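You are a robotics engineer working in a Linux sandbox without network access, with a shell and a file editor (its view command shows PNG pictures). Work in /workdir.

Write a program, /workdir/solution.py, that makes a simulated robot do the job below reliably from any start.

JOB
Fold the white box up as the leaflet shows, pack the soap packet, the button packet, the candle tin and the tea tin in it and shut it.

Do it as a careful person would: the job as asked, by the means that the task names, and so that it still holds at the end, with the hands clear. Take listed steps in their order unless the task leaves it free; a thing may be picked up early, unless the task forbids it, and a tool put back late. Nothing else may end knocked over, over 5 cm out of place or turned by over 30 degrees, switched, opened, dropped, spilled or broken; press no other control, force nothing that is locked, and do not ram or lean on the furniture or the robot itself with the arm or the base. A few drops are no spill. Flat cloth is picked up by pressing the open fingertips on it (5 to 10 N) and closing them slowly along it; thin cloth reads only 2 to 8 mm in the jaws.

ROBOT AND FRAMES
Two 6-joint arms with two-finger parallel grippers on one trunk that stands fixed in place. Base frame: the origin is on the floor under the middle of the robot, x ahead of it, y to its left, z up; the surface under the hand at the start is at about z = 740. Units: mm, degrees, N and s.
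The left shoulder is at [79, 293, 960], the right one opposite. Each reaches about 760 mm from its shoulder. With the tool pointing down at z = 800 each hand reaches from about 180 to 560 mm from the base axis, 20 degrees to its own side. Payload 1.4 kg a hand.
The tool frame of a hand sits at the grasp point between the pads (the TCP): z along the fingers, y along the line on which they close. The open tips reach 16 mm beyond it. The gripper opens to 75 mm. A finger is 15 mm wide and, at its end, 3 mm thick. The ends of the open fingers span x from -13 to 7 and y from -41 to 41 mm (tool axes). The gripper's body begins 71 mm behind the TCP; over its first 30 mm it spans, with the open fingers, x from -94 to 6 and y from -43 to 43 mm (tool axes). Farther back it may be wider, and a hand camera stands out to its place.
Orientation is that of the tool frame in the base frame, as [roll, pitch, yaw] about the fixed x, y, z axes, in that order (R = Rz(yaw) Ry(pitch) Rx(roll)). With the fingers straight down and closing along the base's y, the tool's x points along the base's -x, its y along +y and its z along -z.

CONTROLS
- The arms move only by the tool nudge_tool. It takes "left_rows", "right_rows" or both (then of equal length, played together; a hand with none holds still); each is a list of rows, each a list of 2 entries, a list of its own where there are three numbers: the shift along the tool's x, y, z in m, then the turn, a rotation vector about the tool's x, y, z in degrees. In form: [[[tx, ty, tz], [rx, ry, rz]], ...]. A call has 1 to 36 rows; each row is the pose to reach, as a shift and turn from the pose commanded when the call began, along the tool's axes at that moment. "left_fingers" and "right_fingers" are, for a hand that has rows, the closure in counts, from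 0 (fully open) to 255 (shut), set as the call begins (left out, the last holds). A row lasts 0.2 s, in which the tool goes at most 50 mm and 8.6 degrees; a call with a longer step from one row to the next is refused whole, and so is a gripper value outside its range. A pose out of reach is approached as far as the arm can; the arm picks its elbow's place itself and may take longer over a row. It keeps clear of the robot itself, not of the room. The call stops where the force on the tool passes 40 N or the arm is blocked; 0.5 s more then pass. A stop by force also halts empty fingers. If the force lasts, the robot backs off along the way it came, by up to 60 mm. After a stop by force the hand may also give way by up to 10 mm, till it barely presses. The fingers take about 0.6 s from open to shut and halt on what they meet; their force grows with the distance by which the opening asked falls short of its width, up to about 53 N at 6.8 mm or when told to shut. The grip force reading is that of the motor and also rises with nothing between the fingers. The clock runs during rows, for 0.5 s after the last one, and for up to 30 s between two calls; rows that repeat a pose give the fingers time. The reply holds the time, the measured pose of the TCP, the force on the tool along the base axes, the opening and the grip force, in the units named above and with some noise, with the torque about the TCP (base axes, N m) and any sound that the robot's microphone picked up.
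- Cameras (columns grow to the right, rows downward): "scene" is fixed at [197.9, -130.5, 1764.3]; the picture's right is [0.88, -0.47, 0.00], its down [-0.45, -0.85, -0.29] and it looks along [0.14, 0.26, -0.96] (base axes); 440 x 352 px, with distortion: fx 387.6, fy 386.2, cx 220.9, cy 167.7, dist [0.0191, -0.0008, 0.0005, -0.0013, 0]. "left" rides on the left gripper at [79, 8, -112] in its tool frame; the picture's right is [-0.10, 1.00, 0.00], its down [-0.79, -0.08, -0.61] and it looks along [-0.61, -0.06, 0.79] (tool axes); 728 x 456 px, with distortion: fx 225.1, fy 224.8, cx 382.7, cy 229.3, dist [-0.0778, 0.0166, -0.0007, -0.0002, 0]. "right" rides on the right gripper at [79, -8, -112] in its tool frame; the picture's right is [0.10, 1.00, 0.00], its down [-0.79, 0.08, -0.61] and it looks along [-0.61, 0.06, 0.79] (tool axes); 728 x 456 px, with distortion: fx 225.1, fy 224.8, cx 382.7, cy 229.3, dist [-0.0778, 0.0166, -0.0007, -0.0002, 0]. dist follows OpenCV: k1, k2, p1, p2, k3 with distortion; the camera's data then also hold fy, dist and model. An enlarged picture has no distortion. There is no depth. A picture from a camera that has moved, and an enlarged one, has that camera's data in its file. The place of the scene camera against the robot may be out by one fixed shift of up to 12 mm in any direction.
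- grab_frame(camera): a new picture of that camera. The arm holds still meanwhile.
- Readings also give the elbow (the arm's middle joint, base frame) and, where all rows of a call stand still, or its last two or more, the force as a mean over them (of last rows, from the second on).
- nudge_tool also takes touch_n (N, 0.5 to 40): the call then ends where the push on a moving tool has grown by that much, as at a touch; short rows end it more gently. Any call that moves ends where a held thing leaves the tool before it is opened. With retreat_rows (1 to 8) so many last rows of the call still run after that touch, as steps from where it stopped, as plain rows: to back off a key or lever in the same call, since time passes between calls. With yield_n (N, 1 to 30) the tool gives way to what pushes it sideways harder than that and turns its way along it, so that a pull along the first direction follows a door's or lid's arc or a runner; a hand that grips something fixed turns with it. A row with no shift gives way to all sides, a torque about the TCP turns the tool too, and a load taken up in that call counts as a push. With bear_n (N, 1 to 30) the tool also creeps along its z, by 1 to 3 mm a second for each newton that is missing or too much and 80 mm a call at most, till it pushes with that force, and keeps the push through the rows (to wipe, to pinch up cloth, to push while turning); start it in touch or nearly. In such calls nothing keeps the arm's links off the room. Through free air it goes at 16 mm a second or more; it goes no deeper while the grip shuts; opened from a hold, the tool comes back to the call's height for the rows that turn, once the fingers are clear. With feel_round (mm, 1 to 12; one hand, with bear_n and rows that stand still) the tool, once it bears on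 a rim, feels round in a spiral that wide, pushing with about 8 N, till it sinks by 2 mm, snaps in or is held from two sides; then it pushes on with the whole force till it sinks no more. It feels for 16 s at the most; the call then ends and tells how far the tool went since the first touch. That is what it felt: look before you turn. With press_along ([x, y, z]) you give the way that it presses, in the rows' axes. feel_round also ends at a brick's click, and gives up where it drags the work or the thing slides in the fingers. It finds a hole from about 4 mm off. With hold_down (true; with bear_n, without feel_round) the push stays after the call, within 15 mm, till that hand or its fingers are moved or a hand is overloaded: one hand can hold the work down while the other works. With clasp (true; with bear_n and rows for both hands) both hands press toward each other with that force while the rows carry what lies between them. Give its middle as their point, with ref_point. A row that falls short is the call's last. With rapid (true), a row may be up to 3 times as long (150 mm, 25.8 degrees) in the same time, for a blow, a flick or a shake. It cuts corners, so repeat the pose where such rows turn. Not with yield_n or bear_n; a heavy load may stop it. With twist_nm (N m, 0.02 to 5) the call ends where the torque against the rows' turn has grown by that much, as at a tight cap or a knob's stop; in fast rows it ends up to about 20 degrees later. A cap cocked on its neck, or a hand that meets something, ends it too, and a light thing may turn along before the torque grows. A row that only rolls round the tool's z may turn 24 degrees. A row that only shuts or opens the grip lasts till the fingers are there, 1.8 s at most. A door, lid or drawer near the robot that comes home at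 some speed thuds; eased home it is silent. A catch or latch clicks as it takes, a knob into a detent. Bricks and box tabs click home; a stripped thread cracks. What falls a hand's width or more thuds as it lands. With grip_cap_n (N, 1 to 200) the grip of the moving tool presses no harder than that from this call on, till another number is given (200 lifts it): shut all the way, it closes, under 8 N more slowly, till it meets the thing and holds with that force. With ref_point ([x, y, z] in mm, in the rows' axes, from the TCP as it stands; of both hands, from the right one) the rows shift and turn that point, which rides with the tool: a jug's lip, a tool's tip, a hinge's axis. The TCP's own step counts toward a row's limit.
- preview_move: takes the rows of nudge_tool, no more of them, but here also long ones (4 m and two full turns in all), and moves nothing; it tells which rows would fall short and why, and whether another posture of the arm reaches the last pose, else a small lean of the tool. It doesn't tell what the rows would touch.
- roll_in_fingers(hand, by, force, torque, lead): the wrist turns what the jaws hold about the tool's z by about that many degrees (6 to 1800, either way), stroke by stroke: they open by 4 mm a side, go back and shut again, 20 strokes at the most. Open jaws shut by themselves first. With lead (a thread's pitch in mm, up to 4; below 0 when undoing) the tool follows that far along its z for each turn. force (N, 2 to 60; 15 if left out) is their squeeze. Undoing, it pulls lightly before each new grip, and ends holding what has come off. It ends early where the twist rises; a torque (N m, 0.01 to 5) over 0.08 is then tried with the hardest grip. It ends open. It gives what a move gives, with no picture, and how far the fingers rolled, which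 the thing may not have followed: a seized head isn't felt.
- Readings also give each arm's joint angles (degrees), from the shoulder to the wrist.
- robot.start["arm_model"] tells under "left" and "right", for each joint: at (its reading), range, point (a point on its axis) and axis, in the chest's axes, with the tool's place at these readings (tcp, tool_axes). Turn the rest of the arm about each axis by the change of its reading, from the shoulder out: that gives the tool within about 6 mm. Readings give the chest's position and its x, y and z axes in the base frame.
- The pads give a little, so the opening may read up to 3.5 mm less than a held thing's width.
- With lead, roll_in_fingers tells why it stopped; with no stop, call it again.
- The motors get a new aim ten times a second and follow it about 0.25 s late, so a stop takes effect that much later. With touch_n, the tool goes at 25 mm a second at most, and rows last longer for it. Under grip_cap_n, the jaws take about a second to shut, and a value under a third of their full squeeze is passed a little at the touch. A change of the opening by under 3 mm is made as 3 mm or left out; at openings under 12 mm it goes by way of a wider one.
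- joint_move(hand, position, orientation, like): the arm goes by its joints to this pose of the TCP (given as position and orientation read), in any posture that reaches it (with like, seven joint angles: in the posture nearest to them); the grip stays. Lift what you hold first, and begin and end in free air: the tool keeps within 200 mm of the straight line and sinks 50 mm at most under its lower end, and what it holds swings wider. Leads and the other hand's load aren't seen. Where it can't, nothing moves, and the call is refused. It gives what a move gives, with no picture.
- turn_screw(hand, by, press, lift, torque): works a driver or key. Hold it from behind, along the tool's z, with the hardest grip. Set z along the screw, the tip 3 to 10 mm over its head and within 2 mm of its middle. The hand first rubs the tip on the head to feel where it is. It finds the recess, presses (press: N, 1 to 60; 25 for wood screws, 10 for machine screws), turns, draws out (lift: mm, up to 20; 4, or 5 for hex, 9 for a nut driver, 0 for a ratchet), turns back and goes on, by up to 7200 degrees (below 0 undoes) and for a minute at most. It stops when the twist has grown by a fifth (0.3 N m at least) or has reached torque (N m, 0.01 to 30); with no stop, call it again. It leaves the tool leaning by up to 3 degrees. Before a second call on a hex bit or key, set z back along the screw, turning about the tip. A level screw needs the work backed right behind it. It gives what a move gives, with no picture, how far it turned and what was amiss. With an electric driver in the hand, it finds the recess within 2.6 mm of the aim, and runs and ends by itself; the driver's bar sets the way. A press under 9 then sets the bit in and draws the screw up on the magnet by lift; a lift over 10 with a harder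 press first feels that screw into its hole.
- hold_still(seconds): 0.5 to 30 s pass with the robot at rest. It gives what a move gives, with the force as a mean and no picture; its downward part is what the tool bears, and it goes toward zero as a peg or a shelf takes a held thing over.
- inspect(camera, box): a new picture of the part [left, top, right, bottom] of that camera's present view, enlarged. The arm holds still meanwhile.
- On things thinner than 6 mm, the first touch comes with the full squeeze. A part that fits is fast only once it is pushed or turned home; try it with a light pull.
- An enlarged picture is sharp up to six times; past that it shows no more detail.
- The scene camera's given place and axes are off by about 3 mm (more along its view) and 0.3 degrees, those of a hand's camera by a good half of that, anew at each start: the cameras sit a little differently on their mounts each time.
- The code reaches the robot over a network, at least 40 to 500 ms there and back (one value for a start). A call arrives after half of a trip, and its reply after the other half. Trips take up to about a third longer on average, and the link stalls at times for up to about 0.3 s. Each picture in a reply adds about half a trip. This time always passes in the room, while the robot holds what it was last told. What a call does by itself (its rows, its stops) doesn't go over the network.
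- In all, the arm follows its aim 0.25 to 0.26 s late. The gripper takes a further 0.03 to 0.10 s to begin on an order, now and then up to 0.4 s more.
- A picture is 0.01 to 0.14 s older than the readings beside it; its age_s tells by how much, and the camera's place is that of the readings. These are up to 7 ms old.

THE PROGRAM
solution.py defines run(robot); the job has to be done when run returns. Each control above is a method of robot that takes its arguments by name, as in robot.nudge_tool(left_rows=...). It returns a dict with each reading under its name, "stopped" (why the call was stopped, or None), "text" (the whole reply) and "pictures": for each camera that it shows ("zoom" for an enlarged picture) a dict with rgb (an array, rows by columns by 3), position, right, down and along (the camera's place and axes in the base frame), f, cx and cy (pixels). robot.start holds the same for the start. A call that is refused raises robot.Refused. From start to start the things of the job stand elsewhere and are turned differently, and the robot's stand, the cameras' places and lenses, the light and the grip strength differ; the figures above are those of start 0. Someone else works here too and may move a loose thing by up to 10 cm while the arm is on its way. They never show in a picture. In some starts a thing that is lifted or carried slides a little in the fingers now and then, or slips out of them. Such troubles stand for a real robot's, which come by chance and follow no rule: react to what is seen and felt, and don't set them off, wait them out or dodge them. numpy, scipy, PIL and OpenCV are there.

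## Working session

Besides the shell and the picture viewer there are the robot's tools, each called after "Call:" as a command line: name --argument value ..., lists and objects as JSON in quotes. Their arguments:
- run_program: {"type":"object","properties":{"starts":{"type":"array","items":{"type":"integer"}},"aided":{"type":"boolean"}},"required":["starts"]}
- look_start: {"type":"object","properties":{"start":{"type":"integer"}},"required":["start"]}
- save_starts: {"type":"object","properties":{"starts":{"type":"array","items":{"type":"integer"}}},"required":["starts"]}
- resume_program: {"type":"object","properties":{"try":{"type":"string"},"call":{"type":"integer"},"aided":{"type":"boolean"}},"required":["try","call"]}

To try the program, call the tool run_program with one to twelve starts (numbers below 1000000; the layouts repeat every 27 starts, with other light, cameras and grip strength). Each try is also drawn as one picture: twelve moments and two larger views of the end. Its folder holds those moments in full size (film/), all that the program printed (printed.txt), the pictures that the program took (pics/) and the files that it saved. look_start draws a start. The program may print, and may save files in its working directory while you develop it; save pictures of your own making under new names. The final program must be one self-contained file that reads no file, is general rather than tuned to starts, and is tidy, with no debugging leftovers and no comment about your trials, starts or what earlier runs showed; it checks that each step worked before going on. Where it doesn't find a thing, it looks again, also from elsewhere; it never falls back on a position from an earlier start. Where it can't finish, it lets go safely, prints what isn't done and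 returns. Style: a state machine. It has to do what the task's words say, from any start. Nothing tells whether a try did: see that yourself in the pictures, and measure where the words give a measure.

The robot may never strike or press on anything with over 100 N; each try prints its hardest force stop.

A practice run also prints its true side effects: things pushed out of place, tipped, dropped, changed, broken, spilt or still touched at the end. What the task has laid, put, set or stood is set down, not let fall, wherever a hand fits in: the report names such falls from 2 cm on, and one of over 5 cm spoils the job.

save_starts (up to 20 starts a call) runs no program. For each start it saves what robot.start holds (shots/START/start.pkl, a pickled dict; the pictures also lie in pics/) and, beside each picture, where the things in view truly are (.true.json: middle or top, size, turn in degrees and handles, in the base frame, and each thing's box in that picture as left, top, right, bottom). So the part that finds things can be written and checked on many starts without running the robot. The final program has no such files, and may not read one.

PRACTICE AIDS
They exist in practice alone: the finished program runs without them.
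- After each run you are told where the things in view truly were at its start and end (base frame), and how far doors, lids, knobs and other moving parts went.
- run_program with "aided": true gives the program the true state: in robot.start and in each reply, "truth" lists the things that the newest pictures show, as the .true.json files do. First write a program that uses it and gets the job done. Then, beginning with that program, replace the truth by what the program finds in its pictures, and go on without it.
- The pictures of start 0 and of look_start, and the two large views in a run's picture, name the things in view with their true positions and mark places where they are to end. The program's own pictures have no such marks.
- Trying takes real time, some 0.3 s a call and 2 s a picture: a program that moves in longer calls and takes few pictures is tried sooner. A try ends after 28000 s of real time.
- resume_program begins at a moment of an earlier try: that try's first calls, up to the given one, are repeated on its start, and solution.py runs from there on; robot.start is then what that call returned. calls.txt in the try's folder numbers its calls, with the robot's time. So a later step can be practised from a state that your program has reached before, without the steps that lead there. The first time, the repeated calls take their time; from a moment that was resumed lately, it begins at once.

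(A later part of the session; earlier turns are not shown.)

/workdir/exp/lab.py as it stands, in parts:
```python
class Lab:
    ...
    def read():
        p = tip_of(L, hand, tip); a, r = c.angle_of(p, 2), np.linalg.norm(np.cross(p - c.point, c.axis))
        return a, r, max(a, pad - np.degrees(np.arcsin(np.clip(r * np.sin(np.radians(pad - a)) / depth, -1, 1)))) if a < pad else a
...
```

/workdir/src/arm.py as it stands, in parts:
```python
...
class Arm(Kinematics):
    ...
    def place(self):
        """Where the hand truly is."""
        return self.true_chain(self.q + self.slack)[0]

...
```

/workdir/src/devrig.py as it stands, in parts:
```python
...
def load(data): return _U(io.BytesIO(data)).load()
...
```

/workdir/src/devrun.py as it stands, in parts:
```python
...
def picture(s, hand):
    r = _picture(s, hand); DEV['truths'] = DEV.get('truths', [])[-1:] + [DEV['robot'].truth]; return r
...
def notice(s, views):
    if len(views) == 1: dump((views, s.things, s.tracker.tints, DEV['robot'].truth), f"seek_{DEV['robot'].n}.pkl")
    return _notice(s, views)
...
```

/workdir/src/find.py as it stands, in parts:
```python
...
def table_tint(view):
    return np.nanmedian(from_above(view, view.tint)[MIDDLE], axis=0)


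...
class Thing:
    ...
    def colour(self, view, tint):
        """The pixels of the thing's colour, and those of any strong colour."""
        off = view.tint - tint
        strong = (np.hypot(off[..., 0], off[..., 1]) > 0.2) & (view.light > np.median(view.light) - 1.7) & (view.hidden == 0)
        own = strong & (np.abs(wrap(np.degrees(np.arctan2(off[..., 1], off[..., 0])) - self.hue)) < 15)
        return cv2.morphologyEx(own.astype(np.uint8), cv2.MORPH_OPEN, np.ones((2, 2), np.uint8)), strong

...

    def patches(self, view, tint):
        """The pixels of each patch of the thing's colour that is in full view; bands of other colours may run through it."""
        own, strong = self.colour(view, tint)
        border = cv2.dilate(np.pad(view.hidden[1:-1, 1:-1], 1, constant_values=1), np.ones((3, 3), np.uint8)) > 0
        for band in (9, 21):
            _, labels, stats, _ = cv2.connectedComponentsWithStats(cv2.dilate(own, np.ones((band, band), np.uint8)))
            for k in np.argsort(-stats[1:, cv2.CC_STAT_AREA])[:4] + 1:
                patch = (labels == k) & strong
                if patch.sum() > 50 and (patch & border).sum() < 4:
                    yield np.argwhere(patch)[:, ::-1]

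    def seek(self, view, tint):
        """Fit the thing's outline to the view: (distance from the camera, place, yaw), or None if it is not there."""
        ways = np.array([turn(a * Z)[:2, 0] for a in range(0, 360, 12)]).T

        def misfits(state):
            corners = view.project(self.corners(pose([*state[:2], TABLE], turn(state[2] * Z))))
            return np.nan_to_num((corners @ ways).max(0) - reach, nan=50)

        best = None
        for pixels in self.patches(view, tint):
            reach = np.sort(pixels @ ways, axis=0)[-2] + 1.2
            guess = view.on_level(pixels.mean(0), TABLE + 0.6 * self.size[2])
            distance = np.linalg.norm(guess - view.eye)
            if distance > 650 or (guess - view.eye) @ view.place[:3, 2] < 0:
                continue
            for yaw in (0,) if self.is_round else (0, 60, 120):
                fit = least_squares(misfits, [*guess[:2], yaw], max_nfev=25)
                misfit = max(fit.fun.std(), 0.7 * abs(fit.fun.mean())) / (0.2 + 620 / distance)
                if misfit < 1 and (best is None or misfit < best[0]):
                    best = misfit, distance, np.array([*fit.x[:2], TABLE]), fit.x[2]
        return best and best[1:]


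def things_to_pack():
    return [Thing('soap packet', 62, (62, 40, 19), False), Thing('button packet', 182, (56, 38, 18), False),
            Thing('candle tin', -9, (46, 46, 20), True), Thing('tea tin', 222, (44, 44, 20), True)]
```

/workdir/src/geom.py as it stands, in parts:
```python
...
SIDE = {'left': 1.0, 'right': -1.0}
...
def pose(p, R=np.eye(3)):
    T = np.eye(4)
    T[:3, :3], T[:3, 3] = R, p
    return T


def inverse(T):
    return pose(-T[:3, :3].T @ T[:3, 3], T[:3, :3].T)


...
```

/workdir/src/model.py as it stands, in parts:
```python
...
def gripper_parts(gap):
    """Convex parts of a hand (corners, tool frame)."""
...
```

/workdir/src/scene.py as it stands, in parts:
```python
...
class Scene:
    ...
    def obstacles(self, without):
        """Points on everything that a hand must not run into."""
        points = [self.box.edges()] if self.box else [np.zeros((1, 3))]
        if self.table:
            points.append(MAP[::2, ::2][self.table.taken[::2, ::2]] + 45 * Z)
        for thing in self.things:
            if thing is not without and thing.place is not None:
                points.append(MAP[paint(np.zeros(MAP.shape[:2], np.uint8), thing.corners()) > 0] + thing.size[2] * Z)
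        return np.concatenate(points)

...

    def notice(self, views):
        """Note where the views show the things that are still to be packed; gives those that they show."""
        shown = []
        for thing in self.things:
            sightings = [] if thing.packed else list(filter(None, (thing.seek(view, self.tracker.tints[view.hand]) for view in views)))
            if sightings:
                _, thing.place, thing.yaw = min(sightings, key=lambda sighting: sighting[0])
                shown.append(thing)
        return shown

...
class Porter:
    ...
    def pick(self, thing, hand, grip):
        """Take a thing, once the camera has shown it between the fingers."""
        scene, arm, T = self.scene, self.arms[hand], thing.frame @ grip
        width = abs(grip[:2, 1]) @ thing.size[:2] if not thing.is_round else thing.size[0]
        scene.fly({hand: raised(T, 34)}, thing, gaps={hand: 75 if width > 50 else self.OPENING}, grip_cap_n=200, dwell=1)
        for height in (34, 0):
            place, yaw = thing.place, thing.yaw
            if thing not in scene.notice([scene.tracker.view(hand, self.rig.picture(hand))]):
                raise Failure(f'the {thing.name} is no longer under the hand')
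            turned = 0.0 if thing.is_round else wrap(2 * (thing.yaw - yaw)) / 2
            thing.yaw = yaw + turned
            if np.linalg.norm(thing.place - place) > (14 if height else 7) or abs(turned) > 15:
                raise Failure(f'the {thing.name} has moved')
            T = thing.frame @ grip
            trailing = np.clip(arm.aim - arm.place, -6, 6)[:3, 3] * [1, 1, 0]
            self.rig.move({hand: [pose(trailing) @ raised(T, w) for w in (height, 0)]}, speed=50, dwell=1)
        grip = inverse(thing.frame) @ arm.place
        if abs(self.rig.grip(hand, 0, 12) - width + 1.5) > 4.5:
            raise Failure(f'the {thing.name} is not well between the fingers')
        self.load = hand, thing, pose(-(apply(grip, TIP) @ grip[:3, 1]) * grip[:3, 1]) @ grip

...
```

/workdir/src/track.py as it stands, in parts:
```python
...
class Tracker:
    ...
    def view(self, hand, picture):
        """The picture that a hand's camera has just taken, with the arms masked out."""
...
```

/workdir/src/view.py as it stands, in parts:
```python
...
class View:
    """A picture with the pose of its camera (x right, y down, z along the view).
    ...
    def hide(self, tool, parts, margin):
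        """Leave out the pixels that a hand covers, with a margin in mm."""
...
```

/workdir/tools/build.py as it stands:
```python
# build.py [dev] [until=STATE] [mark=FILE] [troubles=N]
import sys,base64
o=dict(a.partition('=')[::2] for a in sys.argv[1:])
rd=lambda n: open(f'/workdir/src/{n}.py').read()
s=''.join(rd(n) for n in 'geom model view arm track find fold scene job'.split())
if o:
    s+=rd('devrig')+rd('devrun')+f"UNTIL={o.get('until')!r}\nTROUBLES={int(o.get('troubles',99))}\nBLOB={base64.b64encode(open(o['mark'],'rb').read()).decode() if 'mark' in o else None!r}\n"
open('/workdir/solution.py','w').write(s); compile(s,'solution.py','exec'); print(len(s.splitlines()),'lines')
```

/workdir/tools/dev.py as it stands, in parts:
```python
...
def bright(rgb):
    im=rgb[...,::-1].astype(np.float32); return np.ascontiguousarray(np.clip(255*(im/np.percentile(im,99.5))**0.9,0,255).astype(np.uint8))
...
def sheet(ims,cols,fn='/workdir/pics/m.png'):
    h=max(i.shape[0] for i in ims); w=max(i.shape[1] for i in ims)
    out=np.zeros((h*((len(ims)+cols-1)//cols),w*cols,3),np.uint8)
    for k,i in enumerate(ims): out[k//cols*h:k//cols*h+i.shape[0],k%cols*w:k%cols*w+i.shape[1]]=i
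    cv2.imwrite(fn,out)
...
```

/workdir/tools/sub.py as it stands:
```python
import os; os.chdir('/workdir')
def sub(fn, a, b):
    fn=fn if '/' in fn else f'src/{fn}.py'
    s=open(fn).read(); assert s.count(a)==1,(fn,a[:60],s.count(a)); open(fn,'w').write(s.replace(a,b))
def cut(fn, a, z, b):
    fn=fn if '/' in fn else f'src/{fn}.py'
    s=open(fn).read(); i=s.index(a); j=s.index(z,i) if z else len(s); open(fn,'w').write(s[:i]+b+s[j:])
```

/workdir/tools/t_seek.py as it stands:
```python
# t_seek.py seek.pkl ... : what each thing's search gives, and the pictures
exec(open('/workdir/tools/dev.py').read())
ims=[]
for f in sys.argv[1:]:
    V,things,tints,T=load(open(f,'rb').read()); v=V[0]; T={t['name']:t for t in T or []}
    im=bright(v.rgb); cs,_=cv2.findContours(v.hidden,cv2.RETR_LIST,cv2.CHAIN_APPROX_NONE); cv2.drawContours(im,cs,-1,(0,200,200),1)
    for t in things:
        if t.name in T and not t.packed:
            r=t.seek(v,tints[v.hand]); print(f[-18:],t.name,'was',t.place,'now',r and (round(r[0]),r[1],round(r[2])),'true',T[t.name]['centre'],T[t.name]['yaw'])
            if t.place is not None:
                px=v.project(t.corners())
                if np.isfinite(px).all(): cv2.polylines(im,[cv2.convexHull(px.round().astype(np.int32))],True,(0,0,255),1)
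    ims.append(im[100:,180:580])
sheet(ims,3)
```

```bash
cd /workdir && cat > tools/t_low.py <<'EOF'
# t_low.py RUN PIC GAP THING : why a thing is or is not found in a saved picture
exec(open('/workdir/tools/dev.py').read())
def pic(run,name):
    j=json.load(open(f'{run}/pics/{name}.json')); j['rgb']=cv2.imread(f'{run}/pics/{name}.png')[...,::-1].copy(); return j
run=sys.argv[1]; ims=[]
for name in sys.argv[4:]:
    hand=name.split('_')[1]; s=SIDE[hand]
    v0=View(pic(run,'000_'+hand)); tint=table_tint(v0)
    axes=np.array([[-0.10*s,1,0],[-0.79,-0.08*s,-0.61],[-0.61,-0.06*s,0.79]]).T
    on=pose([79,8*s,-112],Rotation.from_matrix(axes).as_matrix())
    v=View(pic(run,name)); v.hand=hand
    v.hide(v.place@inverse(on),gripper_parts(float(sys.argv[2])),2.5)
    t=things_to_pack()[int(sys.argv[3])]
    own,strong=t.colour(v,tint)
    border = cv2.dilate(np.pad(v.hidden[1:-1, 1:-1], 1, constant_values=1), np.ones((3, 3), np.uint8)) > 0
    _, labels, stats, _ = cv2.connectedComponentsWithStats(cv2.dilate(own, np.ones((9, 9), np.uint8)))
    for k in np.argsort(-stats[1:, cv2.CC_STAT_AREA])[:2] + 1:
        patch = (labels == k) & strong; print(name,'patch',patch.sum(),'on border',(patch&border).sum())
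    print(name,t.seek(v,tint))
    im=bright(v.rgb); cs,_=cv2.findContours(v.hidden,cv2.RETR_LIST,cv2.CHAIN_APPROX_NONE); cv2.drawContours(im,cs,-1,(0,200,200),1)
    ims.append(cv2.resize(im[130:400,200:540],None,fx=1.6,fy=1.6))
sheet(ims,2)
EOF
python3 tools/t_low.py runs/076_start206 75 0 1183_left 1186_left 1046_left 1049_left
```

```text
1183_left patch 1695 on border 0
1183_left patch 8 on border 0
1183_left (np.float64(182.2210657979063), array([361.8, 207.2, 740. ]), np.float64(-1.1744735052104731))
1186_left patch 2647 on border 22
1186_left patch 6 on border 0
1186_left None
1046_left patch 1674 on border 0
1046_left patch 12 on border 0
1046_left (np.float64(182.34112993857295), array([361.4, 206.1, 740. ]), np.float64(-1.5049783626598823))
1049_left patch 2588 on border 32
1049_left patch 7 on border 0
1049_left None
```

View /workdir/pics/m.png

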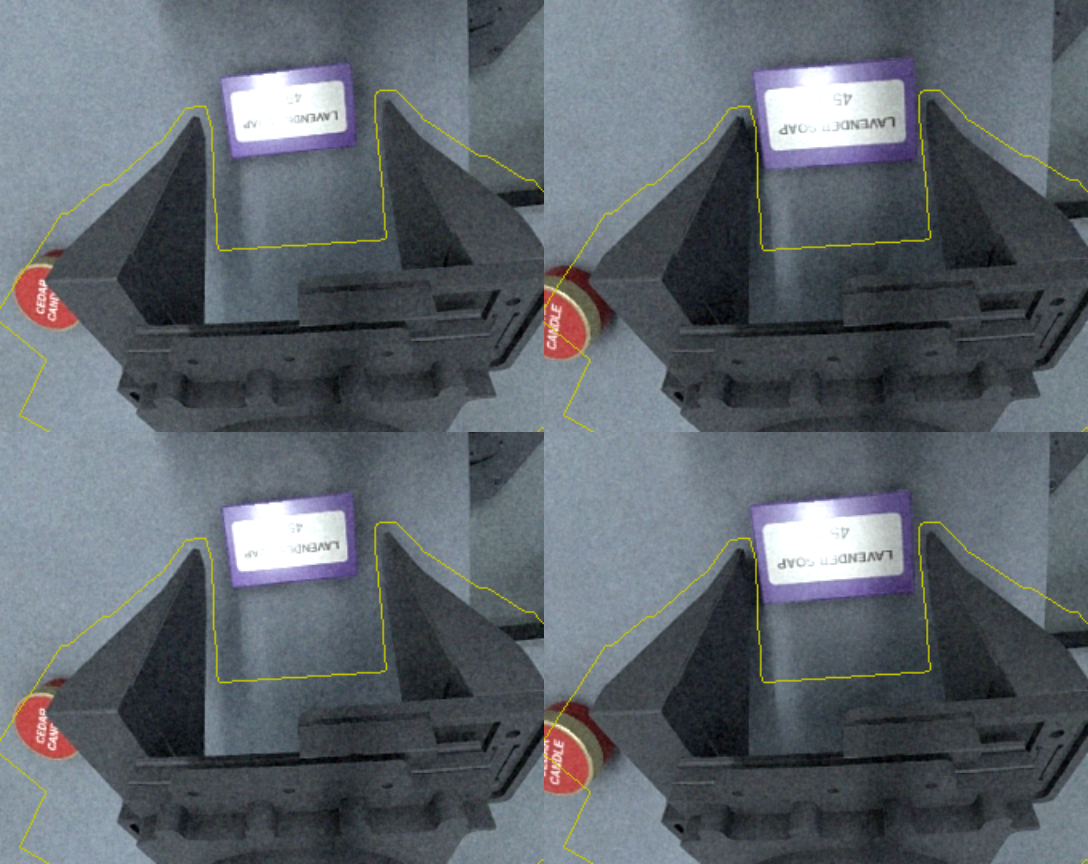

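```bash
cd /workdir && cp -r src old/src_075 && python3 - <<'EOF'
exec(open('/workdir/tools/sub.py').read())
sub('find','''    def patches(self, view, tint):
        """The pixels of each patch of the thing's colour that is in full view; bands of other colours may run through it."""
''','''    def patches(self, view, tint, contact):
        """The pixels of each patch of the thing's colour; bands of other colours may run through it.

        contact: how many of them may lie next to what the view does not show.
        """
''')
sub('find','(patch & border).sum() < 4:','(patch & border).sum() <= contact:')
sub('find','def seek(self, view, tint):','def seek(self, view, tint, contact):')
sub('find','self.patches(view, tint):','self.patches(view, tint, contact):')
sub('scene','def notice(self, views):','def notice(self, views, contact=3):')
sub('scene','''        for thing in self.things:
            sightings = [] if thing.packed else list(filter(None, (thing.seek(view, self.tracker.tints[view.hand]) for view in views)))
            if sightings:
''','''        for thing in (thing for thing in self.things if not thing.packed):
            sightings = list(filter(None, (thing.seek(view, self.tracker.tints[view.hand], contact) for view in views)))
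            if sightings:
''')
sub('scene','''        for height in (34, 0):
            place, yaw = thing.place, thing.yaw
            if thing not in scene.notice([scene.tracker.view(hand, self.rig.picture(hand))]):
''','''        for height, contact in ((34, 3), (0, 120)):
            place, yaw = thing.place, thing.yaw
            if thing not in scene.notice([scene.tracker.view(hand, self.rig.picture(hand))], contact):
''')
EOF
grep -n "seek\|notice" src/dev*.py tools/*.py | grep -v "^tools/t_low" | cut -c1-200; sed -i 's/t.seek(v,tint))/t.seek(v,tint,120))/' tools/t_low.py; python3 tools/t_low.py runs/076_start206 75 0 1183_left 1186_left 1046_left 1049_left 1072_left 1101_left 1129_left 1158_left | grep -v patch
```

```text
src/devrun.py:85:_notice = Scene.notice
src/devrun.py:86:def notice(s, views):
src/devrun.py:87:    if len(views) == 1: dump((views, s.things, s.tracker.tints, DEV['robot'].truth), f"seek_{DEV['robot'].n}.pkl")
src/devrun.py:88:    return _notice(s, views)
src/devrun.py:89:Scene.notice = notice
tools/dry.py:57:    sc.tracker.view=lambda h,p:V[0]; sc.notice=lambda v:sc.things
tools/t_find.py:13:        f=sorted([x for x in (th.seek(v,tints[v.hand]) for v in V) if x],key=lambda x:x[0])
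tools/t_seek.py:1:# t_seek.py seek.pkl ... : what each thing's search gives, and the pictures
tools/t_seek.py:9:            r=t.seek(v,tints[v.hand]); print(f[-18:],t.name,'was',t.place,'now',r and (round(r[0]),r[1],round(r[2])),'true',T[t.name]['centre'],T[t.name]['yaw'])
tools/t_seek3.py:6:for f in sorted(glob.glob('runs/06[0-9]_*/seek_*.pkl')):
1183_left (np.float64(182.2210657979063), array([361.8, 207.2, 740. ]), np.float64(-1.1744735052104731))
1186_left (np.float64(149.68286972183063), array([358.8, 206.5, 740. ]), np.float64(-2.120714232048877))
1046_left (np.float64(182.34112993857295), array([361.4, 206.1, 740. ]), np.float64(-1.5049783626598823))
1049_left (np.float64(150.3369626590642), array([359.2, 206.3, 740. ]), np.float64(-1.2819653762228587))
1072_left (np.float64(149.29636683919244), array([359.1, 206.4, 740. ]), np.float64(-1.558757268778314))
1101_left (np.float64(150.32422631789146), array([359.1, 206.4, 740. ]), np.float64(-1.592167527125323))
1129_left (np.float64(150.1275990414481), array([359. , 206.5, 740. ]), np.float64(-2.2640363170839843))
1158_left (np.float64(150.576749651785), array([359.2, 206.6, 740. ]), np.float64(-2.082882351167154))
```

```bash
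cd /workdir && sed -i 's/def notice(s, views):/def notice(s, views, contact=3):/; s/return _notice(s, views)/return _notice(s, views, contact)/' src/devrun.py && sed -i 's/r=t.seek(v,tints\[v.hand\])/r=t.seek(v,tints[v.hand],3)/' tools/t_seek.py && for r in 076_start206 076_start213 076_start217 075_start220; do echo $r; head -3 runs/$r/printed.txt; grep -n "grab_frame\|joint_move" runs/$r/calls.txt | sed -n '15,32p' | cut -c1-90; done
```

```text
076_start206
Trouble while trying to fold the sides up: the candle tin is no longer under the hand
Trouble while trying to pack the things: stopped in row 17 (left hand): the held thing left the tool; the commanded pose is now the measured one
Trouble while trying to pack the things: the soap packet is no longer under the hand
31:31 32.0 s grab_frame
32:32 32.2 s grab_frame
37:37 37.6 s grab_frame
40:40 40.8 s grab_frame
43:43 42.9 s grab_frame
65:65 61.9 s grab_frame
66:66 62.1 s grab_frame
71:71 67.3 s grab_frame
74:74 69.6 s grab_frame
81:81 75.0 s joint_move
82:82 75.8 s joint_move
85:85 78.7 s grab_frame
86:86 78.9 s grab_frame
91:91 84.5 s grab_frame
94:94 86.8 s grab_frame
97:97 88.8 s grab_frame
119:119 107.1 s grab_frame
120:120 107.3 s grab_frame
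076_start213
Trouble while trying to fold the sides up: the button packet is no longer under the hand
The box is folded, packed and shut.
31:31 34.6 s grab_frame
32:32 34.9 s grab_frame
37:37 41.2 s grab_frame
40:40 43.8 s grab_frame
43:43 46.2 s grab_frame
65:65 69.0 s grab_frame
66:66 69.3 s grab_frame
71:71 74.8 s grab_frame
74:74 77.4 s grab_frame
81:81 83.8 s joint_move
82:82 84.8 s joint_move
85:85 87.8 s grab_frame
86:86 88.2 s grab_frame
91:91 94.0 s grab_frame
94:94 96.7 s grab_frame
97:97 99.3 s grab_frame
119:119 122.3 s grab_frame
120:120 122.7 s grab_frame
076_start217
Trouble while trying to fold the sides up: the soap packet is no longer under the hand
The box is folded, packed and shut.
31:31 36.5 s grab_frame
32:32 36.9 s grab_frame
37:37 43.2 s grab_frame
40:40 47.1 s grab_frame
47:47 53.6 s joint_move
48:48 54.6 s joint_move
51:51 58.4 s grab_frame
52:52 58.9 s grab_frame
57:57 65.6 s grab_frame
60:60 69.9 s grab_frame
63:63 72.5 s grab_frame
85:85 97.8 s grab_frame
86:86 98.2 s grab_frame
91:91 105.0 s grab_frame
94:94 107.9 s grab_frame
97:97 110.4 s grab_frame
119:119 134.0 s grab_frame
120:120 134.6 s grab_frame
075_start220
Trouble while trying to fold the sides up: the button packet is no longer under the hand
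The box is folded, packed and shut.
31:31 37.9 s grab_frame
32:32 38.4 s grab_frame
37:37 44.8 s grab_frame
40:40 49.5 s grab_frame
47:47 56.4 s joint_move
48:48 57.5 s joint_move
51:51 61.9 s grab_frame
52:52 62.3 s grab_frame
57:57 68.0 s grab_frame
60:60 72.7 s grab_frame
63:63 75.4 s grab_frame
85:85 100.7 s grab_frame
86:86 101.1 s grab_frame
91:91 107.8 s grab_frame
94:94 110.7 s grab_frame
97:97 113.3 s grab_frame
119:119 136.7 s grab_frame
120:120 137.2 s grab_frame
```

```bash
cd /workdir && python3 - <<'EOF'
exec(open('/workdir/tools/dev.py').read())
ims=[]
for r,n in (('076_start206',74),('076_start213',74),('076_start217',40),('075_start220',40)):
    fs=sorted(glob.glob(f'runs/{r}/pics/*.png'),key=lambda f:int(os.path.basename(f).split('_')[0]))
    fs=[f for f in fs if 'scene' not in f]
    g=[int(l.split()[0]) for l in open(f'runs/{r}/calls.txt') if 'grab_frame' in l]
    k=g.index(n)+2
    for f in (fs[k-1],fs[k]):
        im=bright(cv2.imread(f)[...,::-1])[:400,100:660].copy(); cv2.putText(im,r+' '+os.path.basename(f),(5,20),0,0.6,(0,255,255),1); ims.append(cv2.resize(im,None,fx=0.7,fy=0.7))
sheet([ims[i] for i in (0,2,4,6,1,3,5,7)],4)
EOF
```

```text
(no output)
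```

View /workdir/pics/m.png

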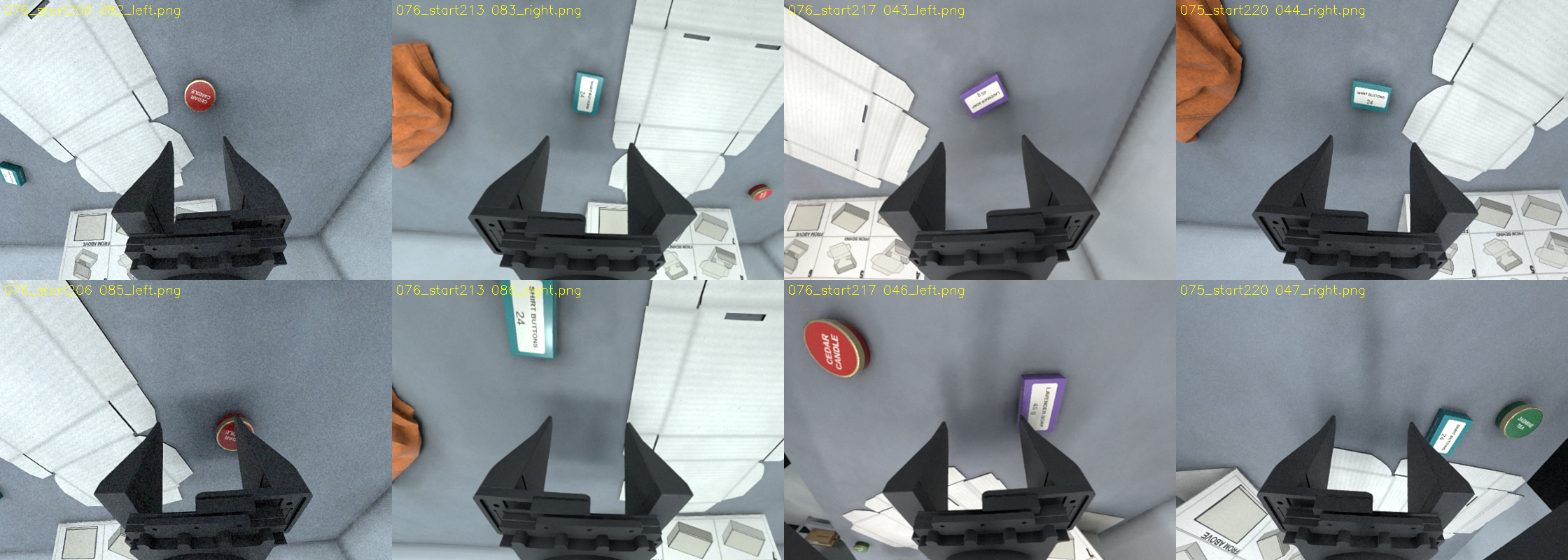

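```bash
cd /workdir && python3 tools/build.py && diff solution.py old/final_075.py; python3 -m pyflakes solution.py 2>&1 | head; awk 'length>140' solution.py | wc -l
```

```text
1997 lines
940,944c940,941
<     def patches(self, view, tint, contact):
<         """The pixels of each patch of the thing's colour; bands of other colours may run through it.
< 
<         contact: how many of them may lie next to what the view does not show.
<         """
---
>     def patches(self, view, tint):
>         """The pixels of each patch of the thing's colour that is in full view; bands of other colours may run through it."""
951c948
<                 if patch.sum() > 50 and (patch & border).sum() <= contact:
---
>                 if patch.sum() > 50 and (patch & border).sum() < 4:
954c951
<     def seek(self, view, tint, contact):
---
>     def seek(self, view, tint):
963c960
<         for pixels in self.patches(view, tint, contact):
---
>         for pixels in self.patches(view, tint):
1544c1541
<     def notice(self, views, contact=3):
---
>     def notice(self, views):
1547,1548c1544,1545
<         for thing in (thing for thing in self.things if not thing.packed):
<             sightings = list(filter(None, (thing.seek(view, self.tracker.tints[view.hand], contact) for view in views)))
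---
>         for thing in self.things:
>             sightings = [] if thing.packed else list(filter(None, (thing.seek(view, self.tracker.tints[view.hand]) for view in views)))
1639c1636
<         for height, contact in ((34, 3), (0, 120)):
---
>         for height in (34, 0):
1641c1638
<             if thing not in scene.notice([scene.tracker.view(hand, self.rig.picture(hand))], contact):
---
>             if thing not in scene.notice([scene.tracker.view(hand, self.rig.picture(hand))]):
python3.13: No module named pyflakes
0
```

Call:
run_program --starts '[206,301,303,305,307,309]'

```text
start 206: the program ran to its end; ended at 1161 s after 1159 calls; force stops 0; side effects: none; picture: runs/077_start206/film.png
truly, at the start (base frame, mm): white box middle [439.0, -12.0, 741.0], turned -72.0 degrees; soap packet middle [350.0, 175.0, 749.0], turned 51.0 degrees; white box inside top [440.0, -11.0, 743.0], turned -72.0 degrees; button packet middle [610.0, -249.0, 749.0], turned -32.0 degrees; candle tin middle [487.0, 206.0, 750.0], turned -116.0 degrees; tea tin middle [493.0, -269.0, 750.0], turned -54.0 degrees; white box left front ear middle [311.0, 72.0, 741.0], turned to -0.0 degrees (shut 90.0, open 0.0); white box left side middle [401.0, 102.0, 741.0], turned to 0.0 degrees (shut 90.0, open 0.0); white box front wall middle [351.0, -41.0, 741.0], turned to -0.0 degrees (shut 90.0, open 0.0); white box wall top middle [325.0, -50.0, 741.0], turned to -0.0 degrees (shut 90.0, open 0.0); white box left back ear middle [489.0, 131.0, 741.0], turned to 0.0 degrees (shut 90.0, open 0.0); white box inner wall middle [300.0, -58.0, 741.0], turned to -0.0 degrees (shut 90.0, open 0.0); white box back wall middle [527.0, 17.0, 741.0], turned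 to -0.0 degrees (shut 90.0, open 0.0); white box left lid wing middle [578.0, 150.0, 741.0], turned to 0.0 degrees (shut 90.0, open 0.0); orange t-shirt middle [531.0, -531.0, 766.0], its own corners (two of the hem, then the upper outer ends) [[551.0, -531.0, 741.0], [495.0, -493.0, 741.0], [460.0, -469.0, 745.0], [622.0, -569.0, 741.0]], the middle of its top edge [482.0, -427.0, 741.0], 24% lying open; white box right front ear middle [386.0, -156.0, 741.0], turned to -0.0 degrees (shut 90.0, open 0.0)
truly, at the end (base frame, mm): white box middle [333.0, -61.0, 741.0], turned -2.0 degrees; white box inside top [333.0, -59.0, 743.0], turned -2.0 degrees; white box wall top middle [330.0, -127.0, 789.0], turned to 90.6 degrees (shut 90.0, open 0.0); white box front wall middle [330.0, -130.0, 765.0], turned to 89.4 degrees (shut 90.0, open 0.0); white box inner wall middle [330.0, -123.0, 765.0], turned to 88.5 degrees (shut 90.0, open 0.0); white box lid flap middle [330.0, -119.0, 769.0], turned to 86.9 degrees (shut 90.0, open 0.0); white box left front ear middle [263.0, -124.0, 765.0], turned to 89.6 degrees (shut 90.0, open 0.0); white box lid middle [333.0, -54.0, 789.0], turned to 92.6 degrees (shut 90.0, open 0.0); white box right lid wing middle [424.0, -60.0, 771.0], turned to 93.5 degrees (shut 90.0, open 0.0); white box right side middle [429.0, -64.0, 765.0], turned to 89.4 degrees (shut 90.0, open 0.0); white box left lid wing middle [241.0, -53.0, 771.0], turned to 89.8 degrees (shut 90.0, open 0.0); white box left side middle [236.0, -57.0, 765.0], turned to 89.2 degrees (shut 90.0, open 0.0); white box back wall middle [335.0, 9.0, 765.0], turned to 87.3 degrees (shut 90.0, open 0.0); white box left back ear middle [265.0, 8.0, 765.0], turned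 to 89.4 degrees (shut 90.0, open 0.0); orange t-shirt middle [531.0, -531.0, 766.0], its own corners (two of the hem, then the upper outer ends) [[551.0, -531.0, 741.0], [495.0, -493.0, 741.0], [460.0, -469.0, 745.0], [622.0, -569.0, 741.0]], the middle of its top edge [482.0, -427.0, 741.0], 24% lying open
truly, parts that move: white box left front ear turns from 90 (shut) to 0 (open) degrees: -0 at the start, -0.5 to 143.9 on the way, 89.6 at the end; white box left side turns from 90 (shut) to 0 (open) degrees: 0 at the start, 0 to 134.4 on the way, 89.2 at the end; white box front wall turns from 90 (shut) to 0 (open) degrees: -0 at the start, -0 to 95.6 on the way, 89.4 at the end; white box wall top turns from 90 (shut) to 0 (open) degrees: -0 at the start, -0 to 97.8 on the way, 90.6 at the end; white box left back ear turns from 90 (shut) to 0 (open) degrees: 0 at the start, -0.4 to 160 on the way, 89.4 at the end; white box inner wall turns from 90 (shut) to 0 (open) degrees: -0 at the start, -0 to 108.6 on the way, 88.5 at the end; white box back wall turns from 90 (shut) to 0 (open) degrees: -0 at the start, -0.7 to 90.5 on the way, 87.3 at the end; white box left lid wing turns from 90 (shut) to 0 (open) degrees: 0 at the start, 0 to 152.7 on the way, 89.8 at the end
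The box is folded, packed and shut.

start 301: the program ran to its end; ended at 1238 s after 1222 calls; force stops 0; side effects: none; picture: runs/077_start301/film.png
truly, at the start (base frame, mm): white box middle [333.0, 57.0, 741.0], turned -105.0 degrees; soap packet middle [459.0, 326.0, 749.0], turned -109.0 degrees; white box inside top [335.0, 56.0, 743.0], turned -105.0 degrees; button packet middle [454.0, -188.0, 749.0], turned 85.0 degrees; candle tin middle [373.0, 277.0, 750.0], turned -14.0 degrees; tea tin middle [278.0, -173.0, 750.0], turned 154.0 degrees; white box right side middle [302.0, -59.0, 741.0], turned to 0.0 degrees (shut 90.0, open 0.0); white box right back ear middle [391.0, -83.0, 741.0], turned to 0.0 degrees (shut 90.0, open 0.0); white box right front ear middle [210.0, -35.0, 741.0], turned to -0.0 degrees (shut 90.0, open 0.0); white box left front ear middle [272.0, 197.0, 741.0], turned to -0.0 degrees (shut 90.0, open 0.0); white box left side middle [364.0, 173.0, 741.0], turned to 0.0 degrees (shut 90.0, open 0.0); white box right lid wing middle [482.0, -97.0, 741.0], turned to 0.0 degrees (shut 90.0, open 0.0); white box back wall middle [423.0, 33.0, 741.0], turned to -0.0 degrees (shut 90.0, open 0.0); white box front wall middle [243.0, 81.0, 741.0], turned to -0.0 degrees (shut 90.0, open 0.0); white box wall top middle [217.0, 88.0, 741.0], turned to -0.0 degrees (shut 90.0, open 0.0); white box left back ear middle [453.0, 149.0, 741.0], turned to 0.0 degrees (shut 90.0, open 0.0)
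truly, at the end (base frame, mm): white box inside top [319.0, -60.0, 743.0], turned -2.0 degrees; white box wall top middle [316.0, -127.0, 788.0], turned to 91.9 degrees (shut 90.0, open 0.0); white box front wall middle [316.0, -131.0, 765.0], turned to 89.4 degrees (shut 90.0, open 0.0); white box inner wall middle [317.0, -124.0, 765.0], turned to 87.2 degrees (shut 90.0, open 0.0); white box lid flap middle [317.0, -119.0, 769.0], turned to 86.9 degrees (shut 90.0, open 0.0); white box left front ear middle [249.0, -125.0, 765.0], turned to 89.6 degrees (shut 90.0, open 0.0); orange t-shirt middle [431.0, -481.0, 766.0], its own corners (two of the hem, then the upper outer ends) [[451.0, -481.0, 741.0], [395.0, -443.0, 741.0], [360.0, -419.0, 745.0], [522.0, -519.0, 741.0]], the middle of its top edge [382.0, -377.0, 741.0], 24% lying open; white box lid middle [319.0, -54.0, 789.0], turned to 92.6 degrees (shut 90.0, open 0.0); white box right side middle [415.0, -65.0, 765.0], turned to 89.7 degrees (shut 90.0, open 0.0); white box left lid wing middle [227.0, -54.0, 771.0], turned to 90.2 degrees (shut 90.0, open 0.0); white box left side middle [222.0, -58.0, 765.0], turned to 89.4 degrees (shut 90.0, open 0.0); white box back wall middle [321.0, 9.0, 765.0], turned to 87.3 degrees (shut 90.0, open 0.0); white box left back ear middle [251.0, 7.0, 765.0], turned to 89.4 degrees (shut 90.0, open 0.0)
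truly, parts that move: white box right side turns from 90 (shut) to 0 (open) degrees: 0 at the start, 0 to 135.8 on the way, 89.7 at the end; white box right back ear turns from 90 (shut) to 0 (open) degrees: 0 at the start, -2.7 to 161.6 on the way, 89.4 at the end; white box right front ear turns from 90 (shut) to 0 (open) degrees: -0 at the start, -2.7 to 143.1 on the way, 89.6 at the end; white box left front ear turns from 90 (shut) to 0 (open) degrees: -0 at the start, -0.7 to 144.4 on the way, 89.6 at the end; white box left side turns from 90 (shut) to 0 (open) degrees: 0 at the start, 0 to 134.6 on the way, 89.4 at the end; white box right lid wing turns from 90 (shut) to 0 (open) degrees: 0 at the start, 0 to 159.6 on the way, 93.5 at the end; white box back wall turns from 90 (shut) to 0 (open) degrees: -0 at the start, -0.7 to 90.6 on the way, 87.3 at the end; white box front wall turns from 90 (shut) to 0 (open) degrees: -0 at the start, -0 to 95.7 on the way, 89.4 at the end
Trouble while trying to pack the things: the button packet is no longer under the hand
The box is folded, packed and shut.

start 303: the program ran to its end; ended at 1492 s after 1116 calls; force stops 1, the hardest at 40 N; side effects: none; picture: runs/077_start303/film.png
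truly, at the start (base frame, mm): white box middle [385.0, 74.0, 741.0], turned -113.0 degrees; soap packet middle [387.0, 349.0, 749.0], turned -26.0 degrees; white box inside top [387.0, 73.0, 743.0], turned -113.0 degrees; button packet middle [339.0, -122.0, 749.0], turned -52.0 degrees; candle tin middle [476.0, 296.0, 750.0], turned 173.0 degrees; tea tin middle [439.0, -197.0, 750.0], turned -168.0 degrees; white box right side middle [338.0, -36.0, 741.0], turned to 0.0 degrees (shut 90.0, open 0.0); white box right back ear middle [423.0, -72.0, 741.0], turned to 0.0 degrees (shut 90.0, open 0.0); white box right front ear middle [251.0, 1.0, 741.0], turned to -0.0 degrees (shut 90.0, open 0.0); white box right lid wing middle [511.0, -99.0, 741.0], turned to 0.0 degrees (shut 90.0, open 0.0); white box back wall middle [471.0, 38.0, 741.0], turned to -0.0 degrees (shut 90.0, open 0.0); white box front wall middle [300.0, 111.0, 741.0], turned to -0.0 degrees (shut 90.0, open 0.0); white box wall top middle [275.0, 121.0, 741.0], turned to -0.0 degrees (shut 90.0, open 0.0); white box inner wall middle [251.0, 131.0, 741.0], turned to -0.0 degrees (shut 90.0, open 0.0); white box lid middle [551.0, 3.0, 741.0], turned to -0.0 degrees (shut 90.0, open 0.0); white box left side middle [432.0, 185.0, 741.0], turned to 0.0 degrees (shut 90.0, open 0.0)
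truly, at the end (base frame, mm): white box wall top middle [329.0, -128.0, 788.0], turned to 90.8 degrees (shut 90.0, open 0.0); white box front wall middle [329.0, -131.0, 765.0], turned to 89.4 degrees (shut 90.0, open 0.0); white box inner wall middle [329.0, -124.0, 765.0], turned to 88.3 degrees (shut 90.0, open 0.0); white box lid flap middle [329.0, -119.0, 769.0], turned to 86.7 degrees (shut 90.0, open 0.0); white box left front ear middle [261.0, -126.0, 765.0], turned to 89.6 degrees (shut 90.0, open 0.0); white box lid middle [330.0, -54.0, 788.0], turned to 92.8 degrees (shut 90.0, open 0.0); orange t-shirt middle [481.0, -481.0, 766.0], its own corners (two of the hem, then the upper outer ends) [[501.0, -481.0, 741.0], [445.0, -443.0, 741.0], [410.0, -419.0, 745.0], [572.0, -519.0, 741.0]], the middle of its top edge [432.0, -377.0, 741.0], 24% lying open; white box right lid wing middle [421.0, -59.0, 771.0], turned to 92.7 degrees (shut 90.0, open 0.0); white box right side middle [426.0, -63.0, 765.0], turned to 90.2 degrees (shut 90.0, open 0.0); white box left lid wing middle [238.0, -56.0, 771.0], turned to 91.2 degrees (shut 90.0, open 0.0); white box left side middle [233.0, -60.0, 765.0], turned to 89.3 degrees (shut 90.0, open 0.0); white box back wall middle [331.0, 9.0, 765.0], turned to 87.3 degrees (shut 90.0, open 0.0); white box left back ear middle [261.0, 6.0, 765.0], turned to 89.4 degrees (shut 90.0, open 0.0)
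truly, parts that move: white box right side turns from 90 (shut) to 0 (open) degrees: 0 at the start, 0 to 133.7 on the way, 90.2 at the end; white box right back ear turns from 90 (shut) to 0 (open) degrees: 0 at the start, 0 to 160.3 on the way, 89.4 at the end; white box right front ear turns from 90 (shut) to 0 (open) degrees: -0 at the start, -0 to 144.6 on the way, 89.6 at the end; white box right lid wing turns from 90 (shut) to 0 (open) degrees: 0 at the start, 0 to 156.7 on the way, 92.7 at the end; white box back wall turns from 90 (shut) to 0 (open) degrees: -0 at the start, -0.7 to 90.5 on the way, 87.3 at the end; white box front wall turns from 90 (shut) to 0 (open) degrees: -0 at the start, -0 to 94.5 on the way, 89.4 at the end; white box wall top turns from 90 (shut) to 0 (open) degrees: -0 at the start, -0 to 97.5 on the way, 90.8 at the end; white box inner wall turns from 90 (shut) to 0 (open) degrees: -0 at the start, -0 to 109.6 on the way, 88.3 at the end
Trouble while trying to fold the front wall and roll the inner wall in: stopped in row 6 (right hand): the force on the tool passed its limit at 40 N (the readings are from after the stop); the commanded pose is now the measured one
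The box is folded, packed and shut.

start 305: the program ran to its end; ended at 1458 s after 1249 calls; force stops 0; side effects: none; picture: runs/077_start305/film.png
truly, at the start (base frame, mm): white box middle [398.0, 91.0, 741.0], turned -80.0 degrees; soap packet middle [356.0, 286.0, 749.0], turned 88.0 degrees; white box inside top [399.0, 91.0, 743.0], turned -80.0 degrees; button packet middle [343.0, -184.0, 749.0], turned -74.0 degrees; candle tin middle [273.0, 332.0, 750.0], turned -34.0 degrees; tea tin middle [487.0, -125.0, 750.0], turned -83.0 degrees; white box left front ear middle [284.0, 193.0, 741.0], turned to -0.0 degrees (shut 90.0, open 0.0); white box right front ear middle [324.0, -44.0, 741.0], turned to -0.0 degrees (shut 90.0, open 0.0); white box left side middle [377.0, 209.0, 741.0], turned to 0.0 degrees (shut 90.0, open 0.0); white box inner wall middle [254.0, 66.0, 741.0], turned to -0.0 degrees (shut 90.0, open 0.0); white box wall top middle [280.0, 71.0, 741.0], turned to -0.0 degrees (shut 90.0, open 0.0); white box front wall middle [306.0, 75.0, 741.0], turned to -0.0 degrees (shut 90.0, open 0.0); white box right side middle [418.0, -28.0, 741.0], turned to 0.0 degrees (shut 90.0, open 0.0); white box left back ear middle [468.0, 225.0, 741.0], turned to 0.0 degrees (shut 90.0, open 0.0); white box back wall middle [489.0, 107.0, 741.0], turned to -0.0 degrees (shut 90.0, open 0.0); white box right back ear middle [509.0, -12.0, 741.0], turned to 0.0 degrees (shut 90.0, open 0.0)
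truly, at the end (base frame, mm): white box middle [344.0, -63.0, 741.0], turned 0.0 degrees; white box inside top [344.0, -61.0, 743.0], turned 0.0 degrees; white box wall top middle [344.0, -129.0, 789.0], turned to 90.4 degrees (shut 90.0, open 0.0); white box front wall middle [344.0, -132.0, 765.0], turned to 89.4 degrees (shut 90.0, open 0.0); white box inner wall middle [344.0, -125.0, 765.0], turned to 88.7 degrees (shut 90.0, open 0.0); white box lid flap middle [344.0, -121.0, 770.0], turned to 87.0 degrees (shut 90.0, open 0.0); white box left front ear middle [276.0, -128.0, 765.0], turned to 89.6 degrees (shut 90.0, open 0.0); white box lid middle [344.0, -56.0, 789.0], turned to 92.6 degrees (shut 90.0, open 0.0); orange t-shirt middle [482.0, -481.0, 766.0], its own corners (two of the hem, then the upper outer ends) [[501.0, -481.0, 741.0], [445.0, -442.0, 741.0], [410.0, -419.0, 745.0], [572.0, -519.0, 741.0]], the middle of its top edge [432.0, -377.0, 741.0], 24% lying open; white box left lid wing middle [253.0, -58.0, 771.0], turned to 91.9 degrees (shut 90.0, open 0.0); white box left side middle [247.0, -62.0, 765.0], turned to 89.2 degrees (shut 90.0, open 0.0); white box right side middle [441.0, -64.0, 765.0], turned to 89.4 degrees (shut 90.0, open 0.0); white box back wall middle [345.0, 7.0, 765.0], turned to 87.3 degrees (shut 90.0, open 0.0); white box left back ear middle [274.0, 4.0, 765.0], turned to 89.4 degrees (shut 90.0, open 0.0)
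truly, parts that move: white box left front ear turns from 90 (shut) to 0 (open) degrees: -0 at the start, -2.3 to 144.7 on the way, 89.6 at the end; white box right front ear turns from 90 (shut) to 0 (open) degrees: -0 at the start, -0.9 to 144.1 on the way, 89.6 at the end; white box left side turns from 90 (shut) to 0 (open) degrees: 0 at the start, 0 to 135.5 on the way, 89.2 at the end; white box inner wall turns from 90 (shut) to 0 (open) degrees: -0 at the start, -0 to 110.6 on the way, 88.7 at the end; white box wall top turns from 90 (shut) to 0 (open) degrees: -0 at the start, -0 to 97.6 on the way, 90.4 at the end; white box front wall turns from 90 (shut) to 0 (open) degrees: -0 at the start, -0 to 95 on the way, 89.4 at the end; white box right side turns from 90 (shut) to 0 (open) degrees: 0 at the start, 0 to 134.7 on the way, 89.4 at the end; white box left back ear turns from 90 (shut) to 0 (open) degrees: 0 at the start, -2.3 to 158.5 on the way, 89.4 at the end
Trouble while trying to pack the things: the button packet has moved
The box is folded, packed and shut.

start 307: the program ran to its end; ended at 1135 s after 1186 calls; force stops 0; side effects: none; picture: runs/077_start307/film.png
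truly, at the start (base frame, mm): white box middle [310.0, 93.0, 741.0], turned -106.0 degrees; soap packet middle [344.0, 314.0, 749.0], turned -99.0 degrees; white box inside top [312.0, 93.0, 743.0], turned -106.0 degrees; button packet middle [345.0, -182.0, 749.0], turned 16.0 degrees; candle tin middle [415.0, 281.0, 750.0], turned 64.0 degrees; tea tin middle [441.0, -145.0, 750.0], turned -148.0 degrees; white box left side middle [343.0, 209.0, 741.0], turned to 0.0 degrees (shut 90.0, open 0.0); white box left back ear middle [432.0, 183.0, 741.0], turned to 0.0 degrees (shut 90.0, open 0.0); white box left front ear middle [252.0, 235.0, 741.0], turned to -0.0 degrees (shut 90.0, open 0.0); white box right side middle [277.0, -22.0, 741.0], turned to 0.0 degrees (shut 90.0, open 0.0); white box back wall middle [399.0, 68.0, 741.0], turned to -0.0 degrees (shut 90.0, open 0.0); white box right front ear middle [186.0, 4.0, 741.0], turned to -0.0 degrees (shut 90.0, open 0.0); white box front wall middle [221.0, 119.0, 741.0], turned to -0.0 degrees (shut 90.0, open 0.0); white box right back ear middle [366.0, -48.0, 741.0], turned to 0.0 degrees (shut 90.0, open 0.0); white box left lid wing middle [517.0, 148.0, 741.0], turned to 0.0 degrees (shut 90.0, open 0.0); white box wall top middle [195.0, 126.0, 741.0], turned to -0.0 degrees (shut 90.0, open 0.0)
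truly, at the end (base frame, mm): white box inside top [315.0, -67.0, 743.0], turned -2.0 degrees; white box wall top middle [313.0, -134.0, 788.0], turned to 91.1 degrees (shut 90.0, open 0.0); white box front wall middle [313.0, -138.0, 765.0], turned to 89.4 degrees (shut 90.0, open 0.0); white box inner wall middle [313.0, -131.0, 765.0], turned to 88.0 degrees (shut 90.0, open 0.0); white box lid flap middle [313.0, -126.0, 769.0], turned to 86.9 degrees (shut 90.0, open 0.0); white box left front ear middle [246.0, -132.0, 765.0], turned to 89.6 degrees (shut 90.0, open 0.0); orange t-shirt middle [382.0, -481.0, 766.0], its own corners (two of the hem, then the upper outer ends) [[401.0, -481.0, 741.0], [345.0, -442.0, 741.0], [310.0, -419.0, 745.0], [472.0, -519.0, 741.0]], the middle of its top edge [332.0, -377.0, 741.0], 24% lying open; white box lid middle [315.0, -61.0, 789.0], turned to 92.6 degrees (shut 90.0, open 0.0); white box left lid wing middle [224.0, -62.0, 771.0], turned to 93.4 degrees (shut 90.0, open 0.0); white box right side middle [412.0, -71.0, 765.0], turned to 89.8 degrees (shut 90.0, open 0.0); white box left side middle [218.0, -66.0, 765.0], turned to 89.3 degrees (shut 90.0, open 0.0); white box back wall middle [317.0, 2.0, 765.0], turned to 87.3 degrees (shut 90.0, open 0.0); white box left back ear middle [247.0, 0.0, 765.0], turned to 89.4 degrees (shut 90.0, open 0.0)
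truly, parts that move: white box left side turns from 90 (shut) to 0 (open) degrees: 0 at the start, 0 to 136 on the way, 89.3 at the end; white box left back ear turns from 90 (shut) to 0 (open) degrees: 0 at the start, -3.2 to 156.3 on the way, 89.4 at the end; white box left front ear turns from 90 (shut) to 0 (open) degrees: -0 at the start, -3.2 to 141.6 on the way, 89.6 at the end; white box right side turns from 90 (shut) to 0 (open) degrees: 0 at the start, 0 to 135.4 on the way, 89.8 at the end; white box back wall turns from 90 (shut) to 0 (open) degrees: -0 at the start, -0.7 to 90.5 on the way, 87.3 at the end; white box right front ear turns from 90 (shut) to 0 (open) degrees: -0 at the start, -2.1 to 146.3 on the way, 89.6 at the end; white box front wall turns from 90 (shut) to 0 (open) degrees: -0 at the start, -0 to 95.5 on the way, 89.4 at the end; white box right back ear turns from 90 (shut) to 0 (open) degrees: 0 at the start, -2.1 to 160.5 on the way, 89.4 at the end
The box is folded, packed and shut.

start 309: the program ran to its end; ended at 1635 s after 1219 calls; force stops 0; side effects: none; picture: runs/077_start309/film.png
truly, at the start (base frame, mm): white box middle [409.0, 58.0, 741.0], turned -81.0 degrees; soap packet middle [463.0, 287.0, 749.0], turned 23.0 degrees; white box inside top [410.0, 58.0, 743.0], turned -81.0 degrees; button packet middle [571.0, -102.0, 749.0], turned -170.0 degrees; candle tin middle [335.0, 251.0, 750.0], turned -169.0 degrees; tea tin middle [451.0, -159.0, 750.0], turned 64.0 degrees; white box right front ear middle [334.0, -76.0, 741.0], turned to -0.0 degrees (shut 90.0, open 0.0); white box right side middle [428.0, -61.0, 741.0], turned to 0.0 degrees (shut 90.0, open 0.0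); white box left side middle [389.0, 177.0, 741.0], turned to 0.0 degrees (shut 90.0, open 0.0); white box left front ear middle [296.0, 161.0, 741.0], turned to -0.0 degrees (shut 90.0, open 0.0); white box front wall middle [317.0, 43.0, 741.0], turned to -0.0 degrees (shut 90.0, open 0.0); white box wall top middle [290.0, 39.0, 741.0], turned to -0.0 degrees (shut 90.0, open 0.0); white box inner wall middle [264.0, 35.0, 741.0], turned to -0.0 degrees (shut 90.0, open 0.0); white box left back ear middle [481.0, 191.0, 741.0], turned to 0.0 degrees (shut 90.0, open 0.0); white box right back ear middle [519.0, -46.0, 741.0], turned to 0.0 degrees (shut 90.0, open 0.0); white box back wall middle [500.0, 73.0, 741.0], turned to -0.0 degrees (shut 90.0, open 0.0)
truly, at the end (base frame, mm): white box inside top [331.0, -59.0, 743.0], turned -1.0 degrees; white box wall top middle [330.0, -127.0, 789.0], turned to 90.5 degrees (shut 90.0, open 0.0); white box front wall middle [330.0, -130.0, 765.0], turned to 89.4 degrees (shut 90.0, open 0.0); white box inner wall middle [330.0, -123.0, 765.0], turned to 88.6 degrees (shut 90.0, open 0.0); white box lid flap middle [330.0, -119.0, 770.0], turned to 87.0 degrees (shut 90.0, open 0.0); white box left front ear middle [263.0, -126.0, 765.0], turned to 89.6 degrees (shut 90.0, open 0.0); white box lid middle [331.0, -54.0, 789.0], turned to 92.5 degrees (shut 90.0, open 0.0); orange t-shirt middle [482.0, -481.0, 766.0], its own corners (two of the hem, then the upper outer ends) [[501.0, -481.0, 741.0], [445.0, -442.0, 741.0], [410.0, -419.0, 745.0], [572.0, -519.0, 741.0]], the middle of its top edge [432.0, -377.0, 741.0], 24% lying open; white box right side middle [428.0, -62.0, 765.0], turned to 89.6 degrees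 (shut 90.0, open 0.0); white box left lid wing middle [240.0, -56.0, 771.0], turned to 91.9 degrees (shut 90.0, open 0.0); white box left side middle [234.0, -60.0, 765.0], turned to 89.2 degrees (shut 90.0, open 0.0); white box back wall middle [332.0, 9.0, 765.0], turned to 87.3 degrees (shut 90.0, open 0.0); white box left back ear middle [261.0, 6.0, 765.0], turned to 89.4 degrees (shut 90.0, open 0.0)
truly, parts that move: white box right front ear turns from 90 (shut) to 0 (open) degrees: -0 at the start, -4.1 to 142.9 on the way, 89.6 at the end; white box right side turns from 90 (shut) to 0 (open) degrees: 0 at the start, 0 to 136.4 on the way, 89.6 at the end; white box left side turns from 90 (shut) to 0 (open) degrees: 0 at the start, 0 to 133.9 on the way, 89.2 at the end; white box left front ear turns from 90 (shut) to 0 (open) degrees: -0 at the start, -0 to 144.6 on the way, 89.6 at the end; white box front wall turns from 90 (shut) to 0 (open) degrees: -0 at the start, -0 to 96.5 on the way, 89.4 at the end; white box wall top turns from 90 (shut) to 0 (open) degrees: -0 at the start, -0.1 to 97.6 on the way, 90.5 at the end; white box inner wall turns from 90 (shut) to 0 (open) degrees: -0 at the start, -0 to 108.7 on the way, 88.6 at the end; white box left back ear turns from 90 (shut) to 0 (open) degrees: 0 at the start, 0 to 159.5 on the way, 89.4 at the end
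Trouble while trying to fold the sides up: the button packet has moved
The box is folded, packed and shut.
```

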